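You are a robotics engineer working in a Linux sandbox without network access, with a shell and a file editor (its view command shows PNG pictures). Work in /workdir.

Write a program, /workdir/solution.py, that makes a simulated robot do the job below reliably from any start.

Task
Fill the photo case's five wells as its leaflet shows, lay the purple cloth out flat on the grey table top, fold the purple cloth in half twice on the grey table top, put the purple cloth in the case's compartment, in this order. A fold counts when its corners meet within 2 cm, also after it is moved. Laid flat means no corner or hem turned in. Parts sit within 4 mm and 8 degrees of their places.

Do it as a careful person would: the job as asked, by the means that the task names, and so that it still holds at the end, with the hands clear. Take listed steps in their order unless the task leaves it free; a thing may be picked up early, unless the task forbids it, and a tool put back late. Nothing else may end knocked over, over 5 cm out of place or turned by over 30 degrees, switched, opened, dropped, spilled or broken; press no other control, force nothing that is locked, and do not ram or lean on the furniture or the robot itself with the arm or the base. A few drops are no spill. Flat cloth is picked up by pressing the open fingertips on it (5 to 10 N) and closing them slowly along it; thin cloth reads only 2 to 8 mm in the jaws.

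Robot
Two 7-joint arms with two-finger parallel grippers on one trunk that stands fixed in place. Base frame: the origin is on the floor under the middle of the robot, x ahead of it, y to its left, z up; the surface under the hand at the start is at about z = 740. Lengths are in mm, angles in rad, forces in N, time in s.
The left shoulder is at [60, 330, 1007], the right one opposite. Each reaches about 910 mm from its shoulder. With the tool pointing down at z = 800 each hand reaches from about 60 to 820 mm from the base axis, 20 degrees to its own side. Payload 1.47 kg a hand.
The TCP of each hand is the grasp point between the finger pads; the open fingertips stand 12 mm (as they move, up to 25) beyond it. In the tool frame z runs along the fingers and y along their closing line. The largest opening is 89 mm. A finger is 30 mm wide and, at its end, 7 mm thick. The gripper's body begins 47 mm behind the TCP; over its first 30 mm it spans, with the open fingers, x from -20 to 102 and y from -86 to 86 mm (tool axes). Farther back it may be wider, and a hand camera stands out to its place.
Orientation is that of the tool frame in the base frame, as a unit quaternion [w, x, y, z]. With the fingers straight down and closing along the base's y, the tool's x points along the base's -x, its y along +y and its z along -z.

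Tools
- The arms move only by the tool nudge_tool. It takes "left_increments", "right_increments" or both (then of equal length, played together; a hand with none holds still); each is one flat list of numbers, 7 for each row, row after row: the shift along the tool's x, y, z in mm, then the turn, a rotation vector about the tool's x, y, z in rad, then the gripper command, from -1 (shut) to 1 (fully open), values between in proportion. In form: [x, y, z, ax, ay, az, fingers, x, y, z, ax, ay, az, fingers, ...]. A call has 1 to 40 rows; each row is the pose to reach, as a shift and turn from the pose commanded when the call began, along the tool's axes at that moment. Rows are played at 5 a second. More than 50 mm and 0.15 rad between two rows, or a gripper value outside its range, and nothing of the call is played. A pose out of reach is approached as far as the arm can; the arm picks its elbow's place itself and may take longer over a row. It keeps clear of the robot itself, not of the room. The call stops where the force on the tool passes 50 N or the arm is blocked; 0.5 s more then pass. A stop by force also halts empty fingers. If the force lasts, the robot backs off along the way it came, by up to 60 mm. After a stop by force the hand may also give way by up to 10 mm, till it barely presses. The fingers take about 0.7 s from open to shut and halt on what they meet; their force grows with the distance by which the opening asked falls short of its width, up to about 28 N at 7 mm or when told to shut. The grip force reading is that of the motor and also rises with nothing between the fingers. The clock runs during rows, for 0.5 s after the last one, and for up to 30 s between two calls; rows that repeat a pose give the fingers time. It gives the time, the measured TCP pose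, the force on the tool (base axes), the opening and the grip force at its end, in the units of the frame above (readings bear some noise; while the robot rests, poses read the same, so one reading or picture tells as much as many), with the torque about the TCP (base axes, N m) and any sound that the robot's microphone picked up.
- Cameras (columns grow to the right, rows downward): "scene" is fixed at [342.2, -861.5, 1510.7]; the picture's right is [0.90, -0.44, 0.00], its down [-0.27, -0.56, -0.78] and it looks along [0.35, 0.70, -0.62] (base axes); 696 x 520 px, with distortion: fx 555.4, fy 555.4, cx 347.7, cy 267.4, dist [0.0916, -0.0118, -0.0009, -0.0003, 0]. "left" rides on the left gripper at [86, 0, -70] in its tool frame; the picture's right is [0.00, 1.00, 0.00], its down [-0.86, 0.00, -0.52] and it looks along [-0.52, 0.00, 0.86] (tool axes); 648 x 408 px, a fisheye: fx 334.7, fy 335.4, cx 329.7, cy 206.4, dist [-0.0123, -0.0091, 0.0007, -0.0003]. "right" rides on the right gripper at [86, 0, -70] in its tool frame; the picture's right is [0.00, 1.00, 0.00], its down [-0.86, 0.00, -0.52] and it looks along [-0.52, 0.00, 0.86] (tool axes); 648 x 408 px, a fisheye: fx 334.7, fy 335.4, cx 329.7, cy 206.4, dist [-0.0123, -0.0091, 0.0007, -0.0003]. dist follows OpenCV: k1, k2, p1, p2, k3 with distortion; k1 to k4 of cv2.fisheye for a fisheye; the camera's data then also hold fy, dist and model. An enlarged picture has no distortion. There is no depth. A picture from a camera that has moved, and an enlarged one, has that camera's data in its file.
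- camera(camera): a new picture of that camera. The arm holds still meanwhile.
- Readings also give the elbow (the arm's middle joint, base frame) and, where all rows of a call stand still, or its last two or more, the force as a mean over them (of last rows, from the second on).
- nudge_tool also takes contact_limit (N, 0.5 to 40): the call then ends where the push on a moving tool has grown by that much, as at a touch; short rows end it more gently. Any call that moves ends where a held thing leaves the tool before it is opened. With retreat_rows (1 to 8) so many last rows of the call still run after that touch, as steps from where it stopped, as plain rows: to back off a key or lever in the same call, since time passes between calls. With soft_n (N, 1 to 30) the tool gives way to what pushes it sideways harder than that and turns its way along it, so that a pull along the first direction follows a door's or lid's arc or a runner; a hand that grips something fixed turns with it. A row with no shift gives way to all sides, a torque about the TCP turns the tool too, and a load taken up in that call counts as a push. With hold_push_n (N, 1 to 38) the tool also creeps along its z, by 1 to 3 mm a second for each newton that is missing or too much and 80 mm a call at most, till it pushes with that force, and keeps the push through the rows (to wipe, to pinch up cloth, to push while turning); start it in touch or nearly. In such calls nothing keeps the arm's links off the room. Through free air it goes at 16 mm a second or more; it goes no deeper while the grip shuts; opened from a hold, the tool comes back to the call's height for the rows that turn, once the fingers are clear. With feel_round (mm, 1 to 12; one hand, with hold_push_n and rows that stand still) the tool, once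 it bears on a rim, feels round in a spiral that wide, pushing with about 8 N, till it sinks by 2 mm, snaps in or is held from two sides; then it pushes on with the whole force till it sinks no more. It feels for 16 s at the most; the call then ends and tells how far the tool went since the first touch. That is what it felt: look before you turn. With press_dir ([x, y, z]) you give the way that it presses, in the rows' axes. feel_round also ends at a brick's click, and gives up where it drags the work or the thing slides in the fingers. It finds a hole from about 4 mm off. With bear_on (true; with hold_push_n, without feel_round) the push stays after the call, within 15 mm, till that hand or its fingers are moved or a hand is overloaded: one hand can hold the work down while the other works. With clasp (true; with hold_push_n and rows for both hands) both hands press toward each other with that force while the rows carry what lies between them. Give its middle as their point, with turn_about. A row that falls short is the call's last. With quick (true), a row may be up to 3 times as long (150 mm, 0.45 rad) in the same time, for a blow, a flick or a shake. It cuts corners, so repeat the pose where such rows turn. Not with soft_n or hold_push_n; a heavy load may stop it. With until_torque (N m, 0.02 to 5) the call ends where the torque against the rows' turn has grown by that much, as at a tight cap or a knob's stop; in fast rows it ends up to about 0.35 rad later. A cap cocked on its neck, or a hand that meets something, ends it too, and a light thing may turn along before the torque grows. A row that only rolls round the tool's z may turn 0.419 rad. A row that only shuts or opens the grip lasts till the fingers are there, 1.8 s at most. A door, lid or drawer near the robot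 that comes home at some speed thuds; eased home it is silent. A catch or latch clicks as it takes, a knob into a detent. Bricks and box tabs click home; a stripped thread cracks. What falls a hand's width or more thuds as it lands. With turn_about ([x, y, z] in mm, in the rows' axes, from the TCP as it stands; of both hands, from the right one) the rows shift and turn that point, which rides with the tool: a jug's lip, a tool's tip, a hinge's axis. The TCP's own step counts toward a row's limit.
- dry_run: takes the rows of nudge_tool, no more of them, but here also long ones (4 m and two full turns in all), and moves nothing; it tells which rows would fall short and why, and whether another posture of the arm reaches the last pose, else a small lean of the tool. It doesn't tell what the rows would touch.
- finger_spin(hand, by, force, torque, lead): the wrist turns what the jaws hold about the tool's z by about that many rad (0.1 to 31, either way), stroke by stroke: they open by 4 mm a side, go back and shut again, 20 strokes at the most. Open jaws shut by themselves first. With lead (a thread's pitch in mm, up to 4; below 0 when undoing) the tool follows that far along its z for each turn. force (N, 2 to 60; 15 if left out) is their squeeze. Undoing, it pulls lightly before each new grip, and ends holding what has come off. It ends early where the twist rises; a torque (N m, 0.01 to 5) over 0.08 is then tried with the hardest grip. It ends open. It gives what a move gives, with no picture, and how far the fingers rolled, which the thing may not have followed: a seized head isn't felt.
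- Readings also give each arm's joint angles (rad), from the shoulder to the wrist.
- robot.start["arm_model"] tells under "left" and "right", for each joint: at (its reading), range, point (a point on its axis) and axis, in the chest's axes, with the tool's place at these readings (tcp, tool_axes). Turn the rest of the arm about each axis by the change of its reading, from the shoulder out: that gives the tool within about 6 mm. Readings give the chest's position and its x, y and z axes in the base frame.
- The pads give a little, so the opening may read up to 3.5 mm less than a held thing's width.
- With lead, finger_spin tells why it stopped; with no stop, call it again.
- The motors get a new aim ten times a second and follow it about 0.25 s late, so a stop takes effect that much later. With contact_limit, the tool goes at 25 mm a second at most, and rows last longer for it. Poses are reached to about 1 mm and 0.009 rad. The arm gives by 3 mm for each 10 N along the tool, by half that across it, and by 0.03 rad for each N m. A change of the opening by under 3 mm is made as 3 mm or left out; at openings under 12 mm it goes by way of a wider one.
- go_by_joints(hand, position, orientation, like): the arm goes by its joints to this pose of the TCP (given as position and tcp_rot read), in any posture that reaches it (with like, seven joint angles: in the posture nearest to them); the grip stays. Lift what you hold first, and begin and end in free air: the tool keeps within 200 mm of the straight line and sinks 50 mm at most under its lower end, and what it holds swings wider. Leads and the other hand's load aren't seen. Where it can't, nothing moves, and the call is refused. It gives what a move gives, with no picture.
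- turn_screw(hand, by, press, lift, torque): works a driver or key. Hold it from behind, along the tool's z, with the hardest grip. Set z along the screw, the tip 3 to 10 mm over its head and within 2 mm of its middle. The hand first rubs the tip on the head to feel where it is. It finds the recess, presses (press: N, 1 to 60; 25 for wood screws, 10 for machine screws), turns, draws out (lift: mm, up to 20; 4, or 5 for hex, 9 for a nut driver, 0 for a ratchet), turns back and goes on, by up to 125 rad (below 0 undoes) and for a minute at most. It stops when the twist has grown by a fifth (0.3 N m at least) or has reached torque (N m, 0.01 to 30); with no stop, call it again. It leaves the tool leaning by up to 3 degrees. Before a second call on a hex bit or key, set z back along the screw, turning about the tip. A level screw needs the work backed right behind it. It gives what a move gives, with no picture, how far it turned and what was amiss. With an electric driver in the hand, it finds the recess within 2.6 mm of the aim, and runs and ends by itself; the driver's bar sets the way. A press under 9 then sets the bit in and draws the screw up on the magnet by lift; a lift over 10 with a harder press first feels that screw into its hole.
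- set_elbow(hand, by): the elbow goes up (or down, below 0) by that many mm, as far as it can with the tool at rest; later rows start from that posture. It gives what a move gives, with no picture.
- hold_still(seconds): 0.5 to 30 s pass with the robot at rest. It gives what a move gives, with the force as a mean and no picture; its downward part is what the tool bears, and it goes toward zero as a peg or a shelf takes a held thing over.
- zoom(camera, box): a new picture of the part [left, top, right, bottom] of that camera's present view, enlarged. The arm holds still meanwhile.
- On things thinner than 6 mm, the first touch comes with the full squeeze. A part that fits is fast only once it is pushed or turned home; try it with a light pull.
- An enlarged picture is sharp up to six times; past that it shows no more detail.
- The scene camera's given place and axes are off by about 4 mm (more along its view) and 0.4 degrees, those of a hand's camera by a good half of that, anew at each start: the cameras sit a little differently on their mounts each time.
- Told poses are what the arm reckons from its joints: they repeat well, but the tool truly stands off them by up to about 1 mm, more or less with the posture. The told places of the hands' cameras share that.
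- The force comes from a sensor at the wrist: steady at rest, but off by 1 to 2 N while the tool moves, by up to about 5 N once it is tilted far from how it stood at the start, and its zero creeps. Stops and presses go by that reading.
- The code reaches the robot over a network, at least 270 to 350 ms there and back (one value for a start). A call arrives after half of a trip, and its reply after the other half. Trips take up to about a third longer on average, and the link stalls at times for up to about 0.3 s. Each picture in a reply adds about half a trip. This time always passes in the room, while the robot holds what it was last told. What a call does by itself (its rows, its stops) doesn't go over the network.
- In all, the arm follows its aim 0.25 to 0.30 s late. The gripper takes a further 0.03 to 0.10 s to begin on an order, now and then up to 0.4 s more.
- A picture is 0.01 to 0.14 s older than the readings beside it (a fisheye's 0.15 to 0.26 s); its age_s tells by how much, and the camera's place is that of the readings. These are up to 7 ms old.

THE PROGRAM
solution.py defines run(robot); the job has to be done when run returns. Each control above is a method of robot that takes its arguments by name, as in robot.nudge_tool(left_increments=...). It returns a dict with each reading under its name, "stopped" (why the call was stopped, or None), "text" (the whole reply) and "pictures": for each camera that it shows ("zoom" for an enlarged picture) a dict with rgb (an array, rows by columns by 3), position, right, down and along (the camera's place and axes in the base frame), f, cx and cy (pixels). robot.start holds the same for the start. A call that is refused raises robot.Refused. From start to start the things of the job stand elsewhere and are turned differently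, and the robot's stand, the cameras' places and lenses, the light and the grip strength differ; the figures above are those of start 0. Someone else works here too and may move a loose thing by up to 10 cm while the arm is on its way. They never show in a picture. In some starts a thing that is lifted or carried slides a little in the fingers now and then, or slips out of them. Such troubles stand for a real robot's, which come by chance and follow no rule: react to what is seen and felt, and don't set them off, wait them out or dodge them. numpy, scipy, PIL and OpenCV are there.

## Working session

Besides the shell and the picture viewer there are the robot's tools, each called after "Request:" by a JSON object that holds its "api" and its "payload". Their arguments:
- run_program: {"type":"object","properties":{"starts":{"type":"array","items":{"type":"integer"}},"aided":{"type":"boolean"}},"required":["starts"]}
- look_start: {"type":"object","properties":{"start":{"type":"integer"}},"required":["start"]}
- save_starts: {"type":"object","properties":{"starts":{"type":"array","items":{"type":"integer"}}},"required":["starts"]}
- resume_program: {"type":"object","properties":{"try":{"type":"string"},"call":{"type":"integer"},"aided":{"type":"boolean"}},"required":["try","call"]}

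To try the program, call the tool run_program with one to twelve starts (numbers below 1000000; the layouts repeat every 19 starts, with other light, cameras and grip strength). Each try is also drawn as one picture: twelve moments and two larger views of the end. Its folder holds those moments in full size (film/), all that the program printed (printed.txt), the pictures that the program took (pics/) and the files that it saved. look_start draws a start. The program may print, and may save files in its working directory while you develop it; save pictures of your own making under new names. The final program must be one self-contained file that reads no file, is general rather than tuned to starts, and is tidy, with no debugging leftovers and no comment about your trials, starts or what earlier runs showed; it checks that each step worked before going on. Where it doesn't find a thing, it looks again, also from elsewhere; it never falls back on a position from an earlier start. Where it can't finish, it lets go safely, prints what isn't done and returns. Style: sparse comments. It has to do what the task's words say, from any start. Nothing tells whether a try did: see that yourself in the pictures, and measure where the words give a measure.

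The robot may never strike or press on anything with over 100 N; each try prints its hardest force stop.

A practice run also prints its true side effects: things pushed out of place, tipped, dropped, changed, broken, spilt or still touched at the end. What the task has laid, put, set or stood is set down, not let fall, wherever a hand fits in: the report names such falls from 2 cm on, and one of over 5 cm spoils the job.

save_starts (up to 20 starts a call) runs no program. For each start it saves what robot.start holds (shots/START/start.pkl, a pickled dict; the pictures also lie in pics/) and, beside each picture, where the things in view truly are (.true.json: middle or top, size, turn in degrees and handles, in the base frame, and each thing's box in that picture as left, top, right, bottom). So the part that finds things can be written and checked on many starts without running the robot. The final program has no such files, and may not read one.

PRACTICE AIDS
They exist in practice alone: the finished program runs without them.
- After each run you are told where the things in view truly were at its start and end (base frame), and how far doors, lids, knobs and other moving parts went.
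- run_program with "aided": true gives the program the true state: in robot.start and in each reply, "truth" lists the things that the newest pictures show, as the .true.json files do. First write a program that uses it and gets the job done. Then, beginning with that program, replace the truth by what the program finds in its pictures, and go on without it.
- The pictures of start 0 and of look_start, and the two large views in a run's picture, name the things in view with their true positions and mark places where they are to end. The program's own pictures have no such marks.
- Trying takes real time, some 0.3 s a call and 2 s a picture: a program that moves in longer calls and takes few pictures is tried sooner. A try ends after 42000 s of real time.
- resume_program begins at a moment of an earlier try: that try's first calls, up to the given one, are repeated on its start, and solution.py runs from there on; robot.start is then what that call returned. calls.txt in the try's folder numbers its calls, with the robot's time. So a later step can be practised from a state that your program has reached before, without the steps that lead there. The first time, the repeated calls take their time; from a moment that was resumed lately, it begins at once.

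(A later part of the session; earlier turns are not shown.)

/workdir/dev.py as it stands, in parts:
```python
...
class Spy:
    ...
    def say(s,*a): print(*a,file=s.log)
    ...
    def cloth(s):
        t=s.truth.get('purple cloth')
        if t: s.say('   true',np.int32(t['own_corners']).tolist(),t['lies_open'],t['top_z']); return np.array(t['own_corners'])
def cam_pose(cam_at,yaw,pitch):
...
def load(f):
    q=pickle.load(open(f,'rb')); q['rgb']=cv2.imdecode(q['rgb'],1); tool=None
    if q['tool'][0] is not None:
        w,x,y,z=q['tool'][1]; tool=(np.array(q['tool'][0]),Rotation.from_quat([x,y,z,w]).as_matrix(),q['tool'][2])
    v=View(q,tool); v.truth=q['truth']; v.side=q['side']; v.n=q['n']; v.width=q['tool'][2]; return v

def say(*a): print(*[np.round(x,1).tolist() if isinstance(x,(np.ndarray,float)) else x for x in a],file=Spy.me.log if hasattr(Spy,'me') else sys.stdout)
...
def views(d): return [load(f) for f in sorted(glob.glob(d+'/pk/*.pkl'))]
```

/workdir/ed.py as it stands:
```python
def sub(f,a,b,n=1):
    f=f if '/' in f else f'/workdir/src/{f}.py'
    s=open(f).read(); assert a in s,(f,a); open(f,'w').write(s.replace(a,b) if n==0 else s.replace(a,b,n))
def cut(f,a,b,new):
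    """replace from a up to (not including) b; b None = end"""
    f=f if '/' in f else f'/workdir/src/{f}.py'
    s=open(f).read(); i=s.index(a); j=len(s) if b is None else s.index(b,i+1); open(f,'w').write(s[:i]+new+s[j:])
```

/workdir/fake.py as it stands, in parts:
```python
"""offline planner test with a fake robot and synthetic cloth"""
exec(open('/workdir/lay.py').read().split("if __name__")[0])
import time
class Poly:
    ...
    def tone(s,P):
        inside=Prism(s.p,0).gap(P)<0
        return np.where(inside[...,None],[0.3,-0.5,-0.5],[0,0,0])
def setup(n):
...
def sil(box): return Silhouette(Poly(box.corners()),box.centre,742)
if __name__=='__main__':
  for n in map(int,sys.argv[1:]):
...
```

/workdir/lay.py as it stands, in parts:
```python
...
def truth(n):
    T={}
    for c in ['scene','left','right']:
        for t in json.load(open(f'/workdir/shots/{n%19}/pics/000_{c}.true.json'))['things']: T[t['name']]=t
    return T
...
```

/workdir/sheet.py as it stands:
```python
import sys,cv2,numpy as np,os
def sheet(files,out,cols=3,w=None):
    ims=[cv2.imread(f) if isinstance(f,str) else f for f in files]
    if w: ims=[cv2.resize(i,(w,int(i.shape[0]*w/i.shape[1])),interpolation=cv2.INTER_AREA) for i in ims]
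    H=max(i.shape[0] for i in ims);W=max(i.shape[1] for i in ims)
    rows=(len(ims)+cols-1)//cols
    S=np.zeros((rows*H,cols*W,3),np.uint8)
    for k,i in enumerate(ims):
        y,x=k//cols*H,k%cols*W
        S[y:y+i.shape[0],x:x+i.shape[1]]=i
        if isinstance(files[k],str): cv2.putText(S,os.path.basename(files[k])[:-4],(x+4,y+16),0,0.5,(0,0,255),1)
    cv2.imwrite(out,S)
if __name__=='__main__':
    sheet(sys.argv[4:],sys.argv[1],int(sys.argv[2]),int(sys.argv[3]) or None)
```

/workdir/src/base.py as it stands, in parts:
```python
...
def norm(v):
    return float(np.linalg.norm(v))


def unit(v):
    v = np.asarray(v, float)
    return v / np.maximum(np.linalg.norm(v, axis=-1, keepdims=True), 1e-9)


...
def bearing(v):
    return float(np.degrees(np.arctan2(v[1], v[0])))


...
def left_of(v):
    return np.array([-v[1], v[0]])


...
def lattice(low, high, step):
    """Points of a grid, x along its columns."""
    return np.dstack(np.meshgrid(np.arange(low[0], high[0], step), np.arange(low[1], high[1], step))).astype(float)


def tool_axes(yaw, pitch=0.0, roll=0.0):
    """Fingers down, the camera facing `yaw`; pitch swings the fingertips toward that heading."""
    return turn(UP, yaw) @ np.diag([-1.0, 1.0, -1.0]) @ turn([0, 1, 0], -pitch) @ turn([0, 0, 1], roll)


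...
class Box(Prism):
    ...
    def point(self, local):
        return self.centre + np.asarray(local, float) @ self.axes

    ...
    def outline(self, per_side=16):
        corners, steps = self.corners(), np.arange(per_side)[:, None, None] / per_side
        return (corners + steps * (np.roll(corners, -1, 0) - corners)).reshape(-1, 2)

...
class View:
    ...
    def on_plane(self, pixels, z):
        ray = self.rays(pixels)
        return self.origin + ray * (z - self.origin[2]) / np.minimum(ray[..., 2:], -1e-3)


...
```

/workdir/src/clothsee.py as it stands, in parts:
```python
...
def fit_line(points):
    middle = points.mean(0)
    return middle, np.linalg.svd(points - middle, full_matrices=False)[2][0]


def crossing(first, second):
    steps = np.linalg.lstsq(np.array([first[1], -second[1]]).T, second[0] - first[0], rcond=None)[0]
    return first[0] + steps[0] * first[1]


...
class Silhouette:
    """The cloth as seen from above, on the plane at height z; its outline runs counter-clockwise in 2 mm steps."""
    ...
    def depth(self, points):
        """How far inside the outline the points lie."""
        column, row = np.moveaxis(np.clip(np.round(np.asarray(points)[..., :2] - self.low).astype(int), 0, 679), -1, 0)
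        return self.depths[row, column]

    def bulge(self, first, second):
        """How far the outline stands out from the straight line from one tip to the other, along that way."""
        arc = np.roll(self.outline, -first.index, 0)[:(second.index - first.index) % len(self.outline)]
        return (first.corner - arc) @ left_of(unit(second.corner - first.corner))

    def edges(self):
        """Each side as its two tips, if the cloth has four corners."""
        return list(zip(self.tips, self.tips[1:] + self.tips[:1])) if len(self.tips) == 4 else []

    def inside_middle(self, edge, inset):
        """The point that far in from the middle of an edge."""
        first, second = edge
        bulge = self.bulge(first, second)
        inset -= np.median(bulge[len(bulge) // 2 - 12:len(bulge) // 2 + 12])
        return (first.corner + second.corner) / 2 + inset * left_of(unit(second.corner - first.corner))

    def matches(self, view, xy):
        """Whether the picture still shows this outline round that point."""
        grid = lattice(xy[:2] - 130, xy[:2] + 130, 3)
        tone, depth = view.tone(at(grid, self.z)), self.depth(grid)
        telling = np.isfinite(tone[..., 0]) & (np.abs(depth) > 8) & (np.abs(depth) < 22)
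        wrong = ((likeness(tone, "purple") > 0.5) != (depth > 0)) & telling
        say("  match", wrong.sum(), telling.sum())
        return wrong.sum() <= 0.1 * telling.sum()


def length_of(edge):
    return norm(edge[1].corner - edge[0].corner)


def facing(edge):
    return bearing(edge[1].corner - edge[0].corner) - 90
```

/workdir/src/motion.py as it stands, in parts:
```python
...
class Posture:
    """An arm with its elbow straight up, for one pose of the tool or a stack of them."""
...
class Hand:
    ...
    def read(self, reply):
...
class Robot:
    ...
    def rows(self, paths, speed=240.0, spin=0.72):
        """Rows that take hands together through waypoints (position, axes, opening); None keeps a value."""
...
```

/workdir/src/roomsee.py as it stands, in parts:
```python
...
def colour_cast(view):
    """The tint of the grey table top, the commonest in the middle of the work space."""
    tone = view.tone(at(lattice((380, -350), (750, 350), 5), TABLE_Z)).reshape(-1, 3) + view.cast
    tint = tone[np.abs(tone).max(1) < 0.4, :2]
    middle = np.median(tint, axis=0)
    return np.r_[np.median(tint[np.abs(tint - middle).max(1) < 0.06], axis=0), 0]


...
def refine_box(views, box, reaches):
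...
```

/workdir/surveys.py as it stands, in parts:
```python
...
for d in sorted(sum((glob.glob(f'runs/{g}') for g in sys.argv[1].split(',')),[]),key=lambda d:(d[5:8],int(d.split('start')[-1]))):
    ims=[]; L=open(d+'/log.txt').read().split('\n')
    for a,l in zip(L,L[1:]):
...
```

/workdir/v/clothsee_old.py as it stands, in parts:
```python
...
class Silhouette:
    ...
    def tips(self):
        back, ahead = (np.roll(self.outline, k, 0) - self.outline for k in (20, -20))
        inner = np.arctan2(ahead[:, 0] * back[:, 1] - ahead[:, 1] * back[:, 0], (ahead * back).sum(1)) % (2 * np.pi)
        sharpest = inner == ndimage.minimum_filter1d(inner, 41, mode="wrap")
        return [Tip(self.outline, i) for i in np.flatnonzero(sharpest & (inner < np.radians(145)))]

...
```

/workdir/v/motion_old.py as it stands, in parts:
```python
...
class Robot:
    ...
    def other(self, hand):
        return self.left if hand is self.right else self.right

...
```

```bash
cd /workdir; cat > t7.py <<'E'
exec(open('dev.py').read())
def surveys(pat):
    for d in sorted(glob.glob('runs/'+pat)):
        L=open(d+'/log.txt').read().split('\n'); casts={}
        for a,l in zip(L,L[1:]):
            if not l.startswith('survey'): continue
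            n=int(a[1:a.index(']')]); v=load(f"{d}/pk/{n:03d}.pkl")
            if v.side not in casts: casts[v.side]=colour_cast(load(f"{d}/pk/{n-1:03d}.pkl"))
            v.cast=casts[v.side]; v.name=f"{d[5:8]}_{d.split('start')[-1]}:{n}"
            yield v,Silhouette(v,v.on_plane(v.size/2,742)[:2],742)
if __name__=='__main__':
    R=[]
    for v,s in surveys('029*'):
        C=np.array(v.truth['purple cloth']['own_corners'])[:,:2]
        for t in s.tips:
            g=lattice(t.xy-60,t.xy+60,1.5); light=ndimage.gaussian_filter(np.nan_to_num(v.tone(at(g,742))[...,2]),0.7)
            m=(s.depth(g)>6)&(np.linalg.norm(g-t.xy,axis=2)<60)
            gr=np.hypot(*np.gradient(light))[m]
            R.append([np.linalg.norm(C-t.xy,axis=1).min(),t.blunt,t.angle,t.flaw,100*gr.mean(),100*np.percentile(gr,90),s.share])
    R=np.array(R); np.save('v/tips.npy',R); R=R[R[:,6]<0.8]
    for lo,hi in ((0,8),(8,20),(20,45),(45,999)):
        r=R[(R[:,0]>=lo)&(R[:,0]<hi)]; print(lo,hi,len(r)); print(np.percentile(r[:,1:6],(10,25,50,75,90),axis=0).T.round(1))
E
python t7.py; python - <<'E'
exec(open('/workdir/fake.py').read().split("if __name__")[0])
b,room=setup(13)
def put(h,p,R): h.pos,h.rot=np.array(p,float),R; h.roll=Posture(h,h.pos,R).roll
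put(b.left,[440,140,1139],tool_axes(180,-26)); put(b.right,[389,-288,1028],tool_axes(200))
G={b.left:(np.array([555,121,836.]),tool_axes(165,10),44),b.right:(np.array([426,156,836.]),tool_axes(-15,10),44)}
stay=(None,)*3; L,R=b.hands
for o in ({L:[G[L]],R:[G[R]]},{L:[G[L],stay],R:[stay,G[R]]},{R:[G[R],stay],L:[stay,G[L]]},{L:[G[L],stay],R:[(at(R.pos,900),G[R][1],None),G[R]]}):
    bl=[[Posture(h,*r[:2]).balls for r in t] for h,t in b.rows(o).items()]; print(np.round(list(map(ball_gap,*bl))))
E
```

```text
0 8 47
[[  1.7   2.7   4.8  12.5  22.7]
 [ 61.2  81.5  90.8  96.5 133.8]
 [  0.    0.    0.3   2.2   4. ]
 [  0.6   0.7   1.2   1.8   2.4]
 [  1.    1.3   2.2   3.8   5.1]]
8 20 33
[[  3.4   8.1  16.1  28.4  40. ]
 [ 28.6  49.3  89.  103.8 149.3]
 [  0.6   1.2   2.4   5.3   6.6]
 [  0.7   1.2   2.1   2.8   3.8]
 [  1.3   2.    3.6   6.6   9.1]]
20 45 62
[[  3.3   6.9  10.9  19.9  27.6]
 [ 54.5  82.  109.4 130.6 145.1]
 [  0.8   1.2   2.3   3.5   5.1]
 [  0.8   1.3   2.4   3.7   4.6]
 [  1.5   2.1   4.5   7.9  12.6]]
45 999 126
[[  2.9   5.7   9.8  17.1  37.3]
 [ 81.3  92.1 106.6 129.5 153.5]
 [  0.    0.7   1.8   3.2   6.3]
 [  0.8   1.2   2.    3.5   5.4]
 [  1.3   2.1   4.3   8.3  13.3]]Traceback (most recent call last):
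  File "<stdin>", line 1, in <module>
  File "<string>", line 2
    exec(open('/workdir/lay.py').read().split("
                                              ^
SyntaxError: unterminated string literal (detected at line 2)
```

```bash
cd /workdir; sed -i 's/^exec(open(.\/workdir\/lay.py.).*/exec(open("\/workdir\/lay.py").read().split("if _"+"_name")[0])/' fake.py; cat > show.py <<'E'
"""show.py cols width RUN_start:n ..."""
import sys,pickle,cv2,numpy as np
from sheet import sheet
ims=[]
for a in sys.argv[3:]:
    r,n=a.split(':'); r,s=r.split('_'); q=pickle.load(open(f'runs/{int(r):03d}_start{s}/pk/{int(n):03d}.pkl','rb'))
    im=cv2.imdecode(q['rgb'],1)[:,:,::-1].copy(); cv2.putText(im,a,(5,24),0,.8,(0,0,255),2); ims.append(im)
sheet(ims,'v/a.png',int(sys.argv[1]),int(sys.argv[2]))
E
python show.py 3 560 29_1:34 29_12:18 29_9:19 29_2:22 29_0:18 29_1:74;  python - <<'E'
exec(open('/workdir/fake.py').read().split("if __name")[0])
b,room=setup(13)
def put(h,p,R): h.pos,h.rot=np.array(p,float),R; h.roll=Posture(h,h.pos,R).roll
put(b.left,[440,140,1139],tool_axes(180,-26)); put(b.right,[389,-288,1028],tool_axes(200))
G={b.left:(np.array([555,121,836.]),tool_axes(165,10),44),b.right:(np.array([426,156,836.]),tool_axes(-15,10),44)}
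stay=(None,)*3; L,R=b.hands
for o in ({L:[G[L]],R:[G[R]]},{L:[G[L],stay],R:[stay,G[R]]},{R:[G[R],stay],L:[stay,G[L]]},{L:[G[L],stay],R:[(at(R.pos,850),G[R][1],None),G[R]]}):
    bl=[[Posture(h,*r[:2]).balls for r in t] for h,t in b.rows(o).items()]; print(np.int32(list(map(ball_gap,*bl)))[-14:])
E
```

```text
[134 105  81  66  60  64  51  35  19   6  -2 -12 -12  -8]
[155 133 117 107 103  99  76  54  33  14   0  -9 -12  -8]
[21  8  2  4  0  3 15  6 -2 -8  6  2 -4 -8]
[305 307 311 315 274 234 195 159 127  91  56  25   3  -8]
```

View /workdir/v/a.png

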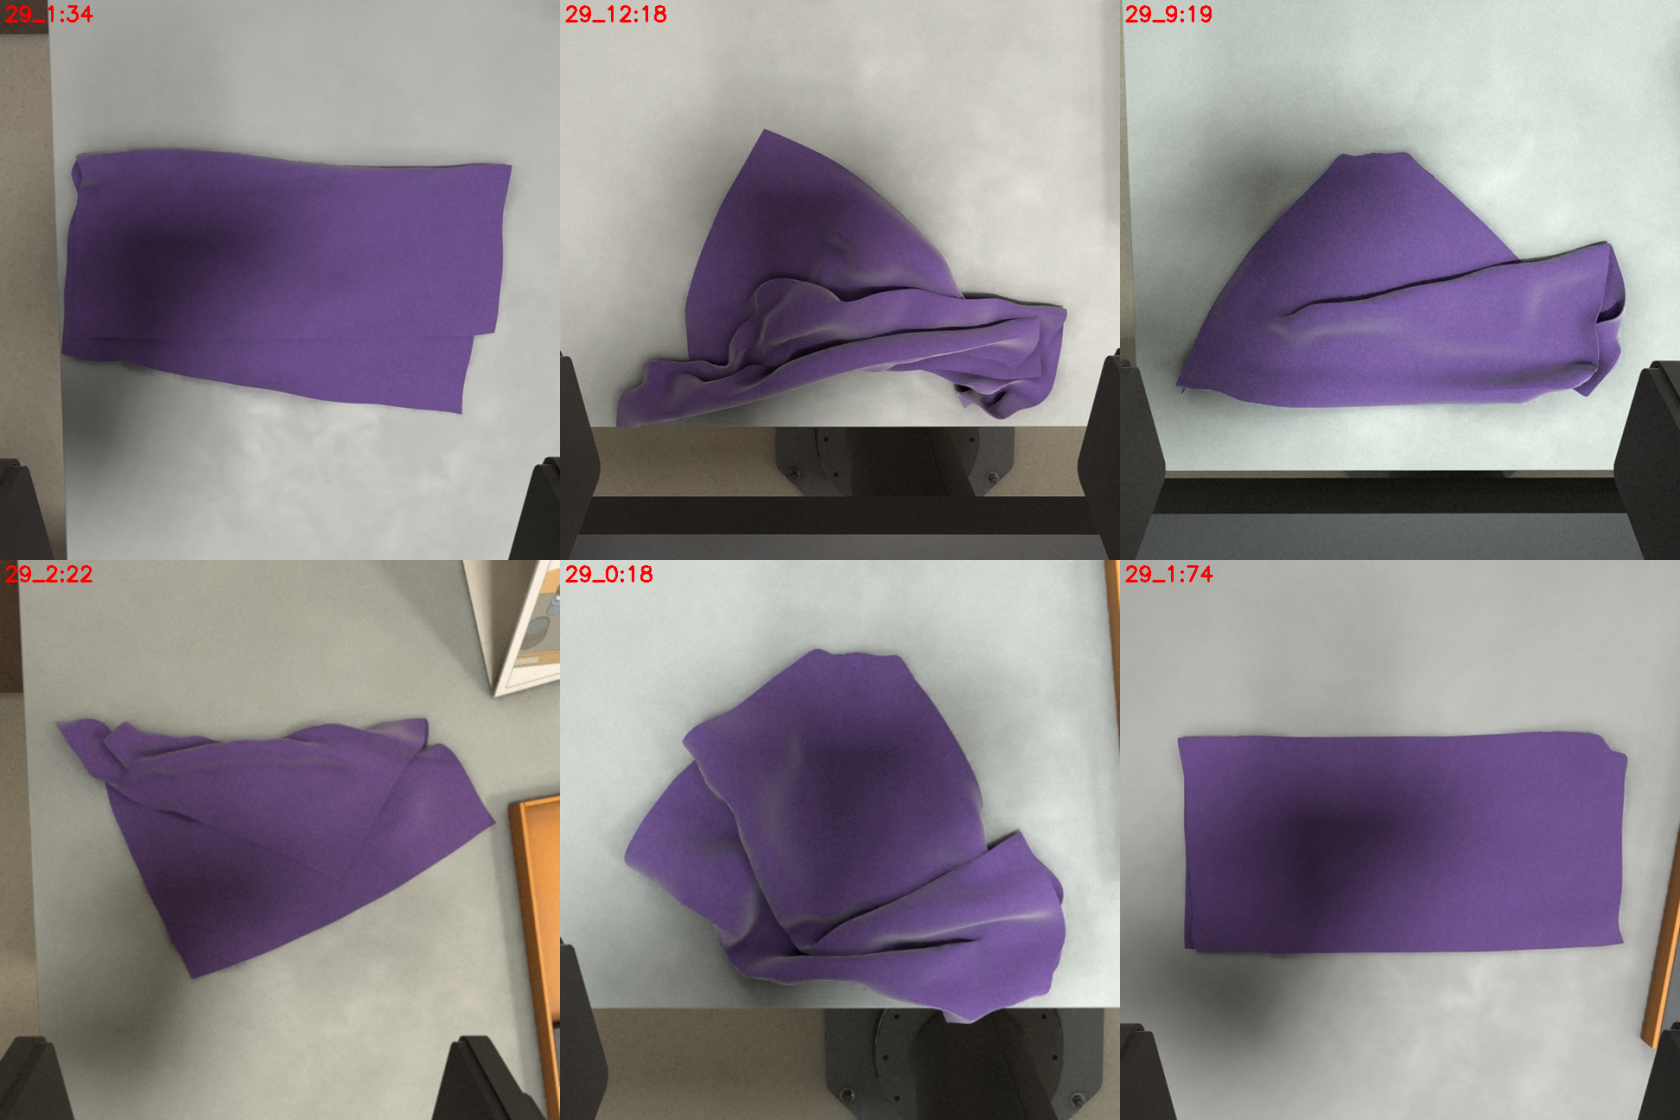

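```bash
cd /workdir
python - <<'E'
from ed import *
cut('clothsee','    def bulge(self','    def matches','''    def bulge(self, first, second):
        """How far the outline strays from the straight line on its way from one tip to the other."""
        arc = np.roll(self.outline, -first.index, 0)[:(second.index - first.index) % len(self.outline)]
        return np.abs((first.corner - arc) @ left_of(unit(second.corner - first.corner))).max()

    @cached_property
    def edges(self):
        """Start and end of the four straight sides that fit the outline, counter-clockwise."""
        corners = cv2.boxPoints(cv2.minAreaRect(np.float32(self.outline))).astype(float)
        for _ in range(2):
            marks = np.linspace(corners, np.roll(corners, -1, 0), 31, axis=1)[:, 3:-3]
            lines = [fit_line(side) for side in self.outline[np.linalg.norm(marks[:, :, None] - self.outline, axis=3).argmin(2)]]
            corners = np.array([crossing(lines[k - 1], lines[k]) for k in range(4)])
        return np.stack([corners, np.roll(corners, -1, 0)], 1)

    def is_oblong(self, short, long, waves, blunt):
        """Whether the sides' lengths lie in these ranges, with the outline and the corners that near to them."""
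        lengths = np.sort([length_of(edge) for edge in self.edges])
        depths = self.depth(np.linspace(self.edges[:, 0], self.edges[:, 1], 31))
        say("  oblong", lengths, np.abs(depths[4:-4]).max(), depths.max(), depths.min())
        return (short[0] < lengths[0] and lengths[1] < short[1] and long[0] < lengths[2] and lengths[3] < long[1]
                and max(depths.max(), -depths[4:-4].min()) < waves and depths.min() > -blunt)

    def inside_middle(self, edge, inset):
        """The point that far in from the middle of an edge."""
        along = unit(edge[1] - edge[0])
        return edge.mean(0) + (inset - self.depth(edge.mean(0) + np.outer(range(-25, 26, 5), along)).mean()) * left_of(along)

''')
cut('clothsee','def length_of',None,'''def length_of(edge):
    return norm(edge[1] - edge[0])


def facing(edge):
    return bearing(edge[1] - edge[0]) - 90
''')
E
cat > t8.py <<'E'
exec(open('t7.py').read().split("if __name")[0])
for v,s in surveys(sys.argv[1]):
    T=v.truth['purple cloth']; C=np.array(T['own_corners'])[:,:2]
    if s.share>0.85 or v.name in('029_1:74','029_13:46'):
        e=s.edges; ccw=s.depth(s.inside_middle(e[0],22))
        print(v.name,round(s.share,3),T['lies_open'],np.sort(np.linalg.norm(C-np.roll(C,1,0),axis=1)).round(),'cdepth',s.depth(C).max().round(),round(ccw),end=''); s.is_oblong((0,1),(0,1),0,0)
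E
python t8.py '029*'; python - <<'E'
exec(open('/workdir/dev.py').read())
out=[]
for d in sorted(glob.glob('runs/029*')):
    r=[]
    for v in views(d):
        if v.model and v.tool and v.tool[0][2]>1050:
            v.cast=colour_cast(v); c=v.truth['orange photo case']; B=Box(c['centre'],c['yaw']+90,336,216,766)
            b,s=refine_box([v],B,(8,4)); B2=Box(B.point([25,0]),B.yaw,336,216,766)
            r.append(f"{round(s*100)}/{round(100*refine_box([v],B2,(8,4))[1])}"+(f"@{c['centre'][0]:.0f}:{v.n}" if d.endswith('t6') else ''))
    print(d[-7:],' '.join(r))
E
```

```text
029_1:60 0.999 0.98 [335. 338. 340. 340.] cdepth 1.0 22  oblong [337.3, 338.5, 340.2, 341.0] 4.0 3.0 -6.0
029_1:63 0.998 0.98 [335. 338. 340. 340.] cdepth -1.0 22  oblong [337.8, 338.8, 339.5, 340.1] 4.0 3.5969 -6.0
029_1:74 0.507 0.51 [ 10.  12. 342. 344.] cdepth 2.0 22  oblong [168.9, 169.3, 344.3, 346.0] 3.0 4.1969 -15.787598
029_10:31 0.937 0.92 [287. 316. 334. 337.] cdepth 6.0 22  oblong [309.9, 332.9, 335.6, 339.9] 3.5969 4.0 -14.581398
029_10:42 0.999 0.98 [336. 336. 339. 343.] cdepth -1.0 23  oblong [337.0, 337.5, 341.4, 341.6] 3.0 3.0 -9.196899
029_10:45 0.997 0.98 [336. 336. 339. 343.] cdepth -1.0 23  oblong [336.7, 338.1, 340.5, 341.2] 3.0 3.0 -9.0
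029_12:47 0.859 0.84 [216. 328. 330. 340.] cdepth 11.0 23  oblong [253.9, 332.9, 340.2, 340.4] 6.3938 8.0 -14.181398
029_12:59 0.852 0.84 [234. 318. 326. 340.] cdepth 7.0 22  oblong [254.2, 323.8, 336.4, 345.3] 4.0 10.984499 -13.999998
029_12:71 0.854 0.84 [231. 280. 327. 338.] cdepth 5.0 23  oblong [267.0, 311.7, 338.8, 341.3] 3.1969 6.0 -13.999998
029_13:32 0.989 0.97 [335. 336. 337. 339.] cdepth 1.0 22  oblong [331.6, 337.0, 339.1, 343.8] 2.1969 3.0 -7.0
029_13:35 0.988 0.97 [335. 336. 337. 339.] cdepth -2.0 22  oblong [331.2, 336.7, 338.9, 343.5] 2.8 3.0 -4.3938
029_13:46 0.514 0.51 [ 17.  18. 341. 342.] cdepth 3.0 23  oblong [167.4, 172.7, 340.5, 354.7] 2.0 3.1969 -5.7938
029_2:35 0.885 0.89 [273. 331. 332. 333.] cdepth 1.0 23  oblong [299.4, 309.7, 322.4, 341.9] 8.3938 15.378298 -5.0
029_2:46 0.914 0.91 [325. 326. 335. 342.] cdepth -1.0 21  oblong [302.2, 312.9, 336.1, 341.9] 8.0 14.0 -5.3938
029_2:57 0.902 0.9 [308. 322. 338. 341.] cdepth 2.0 23  oblong [293.5, 317.8, 335.4, 339.5] 10.196899 14.181398 -10.196899
029_2:68 0.905 0.9 [317. 331. 332. 333.] cdepth -1.0 22  oblong [299.4, 308.7, 338.5, 339.5] 10.5907 17.1969 -7.0
029_5:30 0.901 0.9 [314. 318. 324. 331.] cdepth -2.0 22  oblong [293.2, 323.9, 335.0, 337.4] 5.7938 17.5907 -15.181398
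029_5:41 0.906 0.9 [283. 328. 329. 329.] cdepth 9.0 23  oblong [297.8, 317.8, 336.5, 342.9] 5.0 6.3938 -11.587599
029_5:53 0.904 0.9 [279. 320. 321. 334.] cdepth 19.0 22  oblong [304.2, 308.8, 338.2, 339.8] 5.3938 8.0 -7.3938
029_5:64 0.924 0.92 [309. 314. 317. 320.] cdepth 9.0 23  oblong [307.6, 314.1, 340.6, 341.1] 10.984499 14.181398 -17.575197
029_6:58 0.953 0.93 [315. 325. 329. 332.] cdepth 5.0 21  oblong [323.3, 331.7, 336.1, 336.5] 4.1969 4.9968996 -10.187599
029_8:43 0.925 0.91 [295. 305. 324. 336.] cdepth 27.0 22  oblong [305.7, 318.3, 338.9, 341.1] 13.590698 18.975197 -29.399994
029_8:55 0.916 0.9 [238. 305. 336. 339.] cdepth 23.0 22  oblong [298.9, 326.0, 335.7, 343.1] 10.0 12.393799 -27.568995
029_8:67 0.873 0.86 [219. 307. 318. 330.] cdepth 25.0 22  oblong [282.0, 317.3, 333.7, 339.8] 3.1969 10.7876 -28.362795
_start0 41/24 91/40 80/53 88/40 65/35 86/36 68/82 81/30 65/80 87/31 87/43 74/39
_start1 0/0 63/47 50/49 49/62 55/19 57/38 56/24 55/34 55/20 53/38 35/25 73/41
start10 78/46 81/41 88/39 53/65 59/62 52/64 71/50 66/35 54/35
start11 6/9 90/39 47/36 70/35 86/39 84/37 80/36 70/37 87/36 80/35
start12 0/0 68/39 86/50 66/46 88/43 59/51 60/41 50/25 53/25 55/72
start13 0/0 88/33 70/39 62/30 78/27 53/36 41/26 66/42 67/29 84/37 71/38 74/38 64/36 65/37
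_start2 0/0 84/36 89/53 88/35 68/40 64/41 56/41 64/41 51/42 93/38
_start4 0/0 81/38 65/42 65/38 37/10 83/35 61/44 69/45 89/32 64/43 69/46 86/35 64/44 67/46 86/34 66/38 77/41
_start5 60/27 56/41 77/45 75/38 84/34 67/40 83/31 65/39
_start6 0/0@514:2 63/31@514:3 73/41@514:5 89/38@477:17 90/39@477:19 76/37@477:24 74/40@477:27 90/38@477:29 89/38@477:41 90/39@477:45 86/38@477:57
_start8 0/0 90/35 86/40 66/29 66/33 58/30 80/37 56/28 52/36
_start9 0/0 77/33 89/36 71/24 86/35 72/17 66/21 70/16 66/18 72/19 66/18 72/26 55/31 87/38
```

```bash
cd /workdir; grep -A14 "PHASE fold1" runs/029_start13/log.txt | grep -v "camera\|zoom" | cut -c1-250; grep -B3 "PHASE fold2" runs/029_start13/log.txt | tail -3 | cut -c1-200;  grep -B3 -A3 "^\[40\]" runs/029_start13/log.txt | cut -c1-200 | tail -3; grep -c "  room" runs/029*/log.txt | cut -d: -f2 | tr '\n' ' '; grep "way" runs/029_start1/log.txt | tail -1;  grep "true" runs/029_start1/log.txt | tail -2
```

```text
PHASE fold1
[33] {left: 22, right: 22} real=8.6/620 t=102.7 L[468.9,190.9,1138.8] F[-0.4,-0.8,-0.5] w88.8 q[0.7,0.3,-0.6,1.2,0.4,2.1,-2.6] R[390.3,-289.9,1026.5] F[-0.3,0.3,-0.2] w50.0 q[0.7,-0.6,-0.4,2.3,-0.2,1.3,0.3]
survey [422.2, 171.7] 98.8 [([542.0, -25.0], 0.0), ([629.0, 297.0], 0.0), ([309.0, 375.0], 0.1), ([215.0, 44.0], 0.0)] [333, 329, 344, 335]
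   true [[631, 298, 741], [304, 370, 741], [212, 44, 741], [542, -26, 741]] 0.97 748.0
  left mount [-0.8, -0.0, -0.4]
  way 0.0 [('l', [464.0, 313.0], 74), ('r', [384.0, 30.0], -106)] -16 -> [560.0, 120.0] 345 [[0, 0, 0, 0, 0, 0, 0], [0, 0, 0, 0, 0, 0, 0]]
[36] {left: 10, right: 10} real=9.5/636 t=109.5 L[464.2,312.4,833.9] F[0.1,0.0,0.0] w43.5 q[0.7,0.0,-0.6,2.5,0.0,0.7,-1.8] R[383.9,30.3,833.2] F[-0.2,0.2,-0.2] w44.0 q[1.1,0.2,-0.3,2.2,0.1,0.7,-0.5]
  match 0 819
[38] {left: 15, right: 15, contact_limit: 5} real=9.6/647 t=114.0 L[464.1,312.7,765.4] F[0.1,-0.2,0.8] w43.5 q[0.7,0.2,-0.6,2.5,0.3,0.5,-2.0] R[383.7,29.8,765.3] F[-0.4,0.4,0.4] w44.5 q[1.1,0.4,-0.2,2.2,0.2,0.6,-0.6] !! ["stopped in row 15 (left hand
[39] {left: 9, right: 9, hold_push_n: 8.0} real=21.0/668 t=117.2 L[465.1,312.7,766.1] F[-0.8,0.1,7.0] w2.0 q[0.7,0.2,-0.6,2.5,0.3,0.5,-2.0] R[384.9,31.6,765.8] F[-0.9,-0.1,8.3] w2.0 q[1.1,0.4,-0.2,2.2,0.2,0.6,-0.6]
  pinched [2.0, 2.0]
[40] {left: 18, right: 18} real=44.0/712 t=122.4 L[561.3,272.0,797.6] F[0.1,-0.1,-0.2] w2.0 q[0.7,0.4,-0.6,2.1,0.3,0.7,-2.0] R[486.1,-13.4,796.5] F[-0.3,0.2,-0.3] w2.0 q[0.9,0.5,-0.3,2.0,0.2,0.7,-0.8]
survey [491.7, 137.3] 50.8 [([532.0, -49.0], 0.0), ([620.0, 279.0], 0.0), ([461.0, 331.0], 0.1), ([368.0, -12.0], 0.0)] [340, 167, 355, 168]
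   true [[462, 331, 741], [454, 316, 741], [365, -14, 741], [373, 2, 741]] 0.51 756.0
PHASE fold2
  w [2.0, 2.0]
[41] {left: 11, right: 11, contact_limit: 6} real=26.3/739 t=125.4 L[598.4,261.8,769.8] F[-0.3,-0.2,0.5] w2.0 q[0.6,0.6,-0.5,1.9,0.4,0.7,-2.0] R[521.6,-22.1,768.5] F[-0.4,0.2,0.1] w2.0 q[0.8,0.6,-0.3,
[42] {left: 2, right: 2} real=13.7/752 t=127.1 L[598.2,261.9,769.9] F[-0.2,-0.1,0.0] w30.0 q[0.6,0.6,-0.5,1.9,0.4,0.7,-2.0] R[521.5,-22.3,768.5] F[-0.5,0.2,0.0] w30.0 q[0.8,0.6,-0.3,1.9,0.2,0.7,-0.9]
1 1 1 1 2 2 3 5 1 2 1 3   way 0.0 [('l', [476.0, 253.0], 89), ('r', [468.0, -43.0], 89)] -1 -> [650.0, 35.0] 0 [[0, 0, 0, 0, 0, 0, 0], [0, 0, 0, 0, 0, 0, 0]]
   true [[645, 274, 742], [305, 276, 741], [299, -64, 741], [634, -64, 742]] 0.98 749.0
   true [[497, 212, 741], [495, 202, 742], [501, -142, 742], [500, -130, 741]] 0.51 757.0
```

```bash
cd /workdir && ls && wc -l src/*
```

```text
brief.py
dev.py
ed.py
exp.py
fake.py
last.py
lay.py
lg.py
pics
pk.py
runs
sheet.py
shots
show.py
solution.py
src
start0
surveys.py
t1.py
t2.py
t3.py
t4.py
t5.py
t6.py
t7.py
t8.py
truth.py
v
    1 src/ORDER
  252 src/base.py
  298 src/cloth.py
  142 src/clothplan.py
  103 src/clothsee.py
  226 src/motion.py
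  233 src/parts.py
  165 src/partsee.py
  130 src/room.py
  213 src/roomsee.py
 1763 total
```

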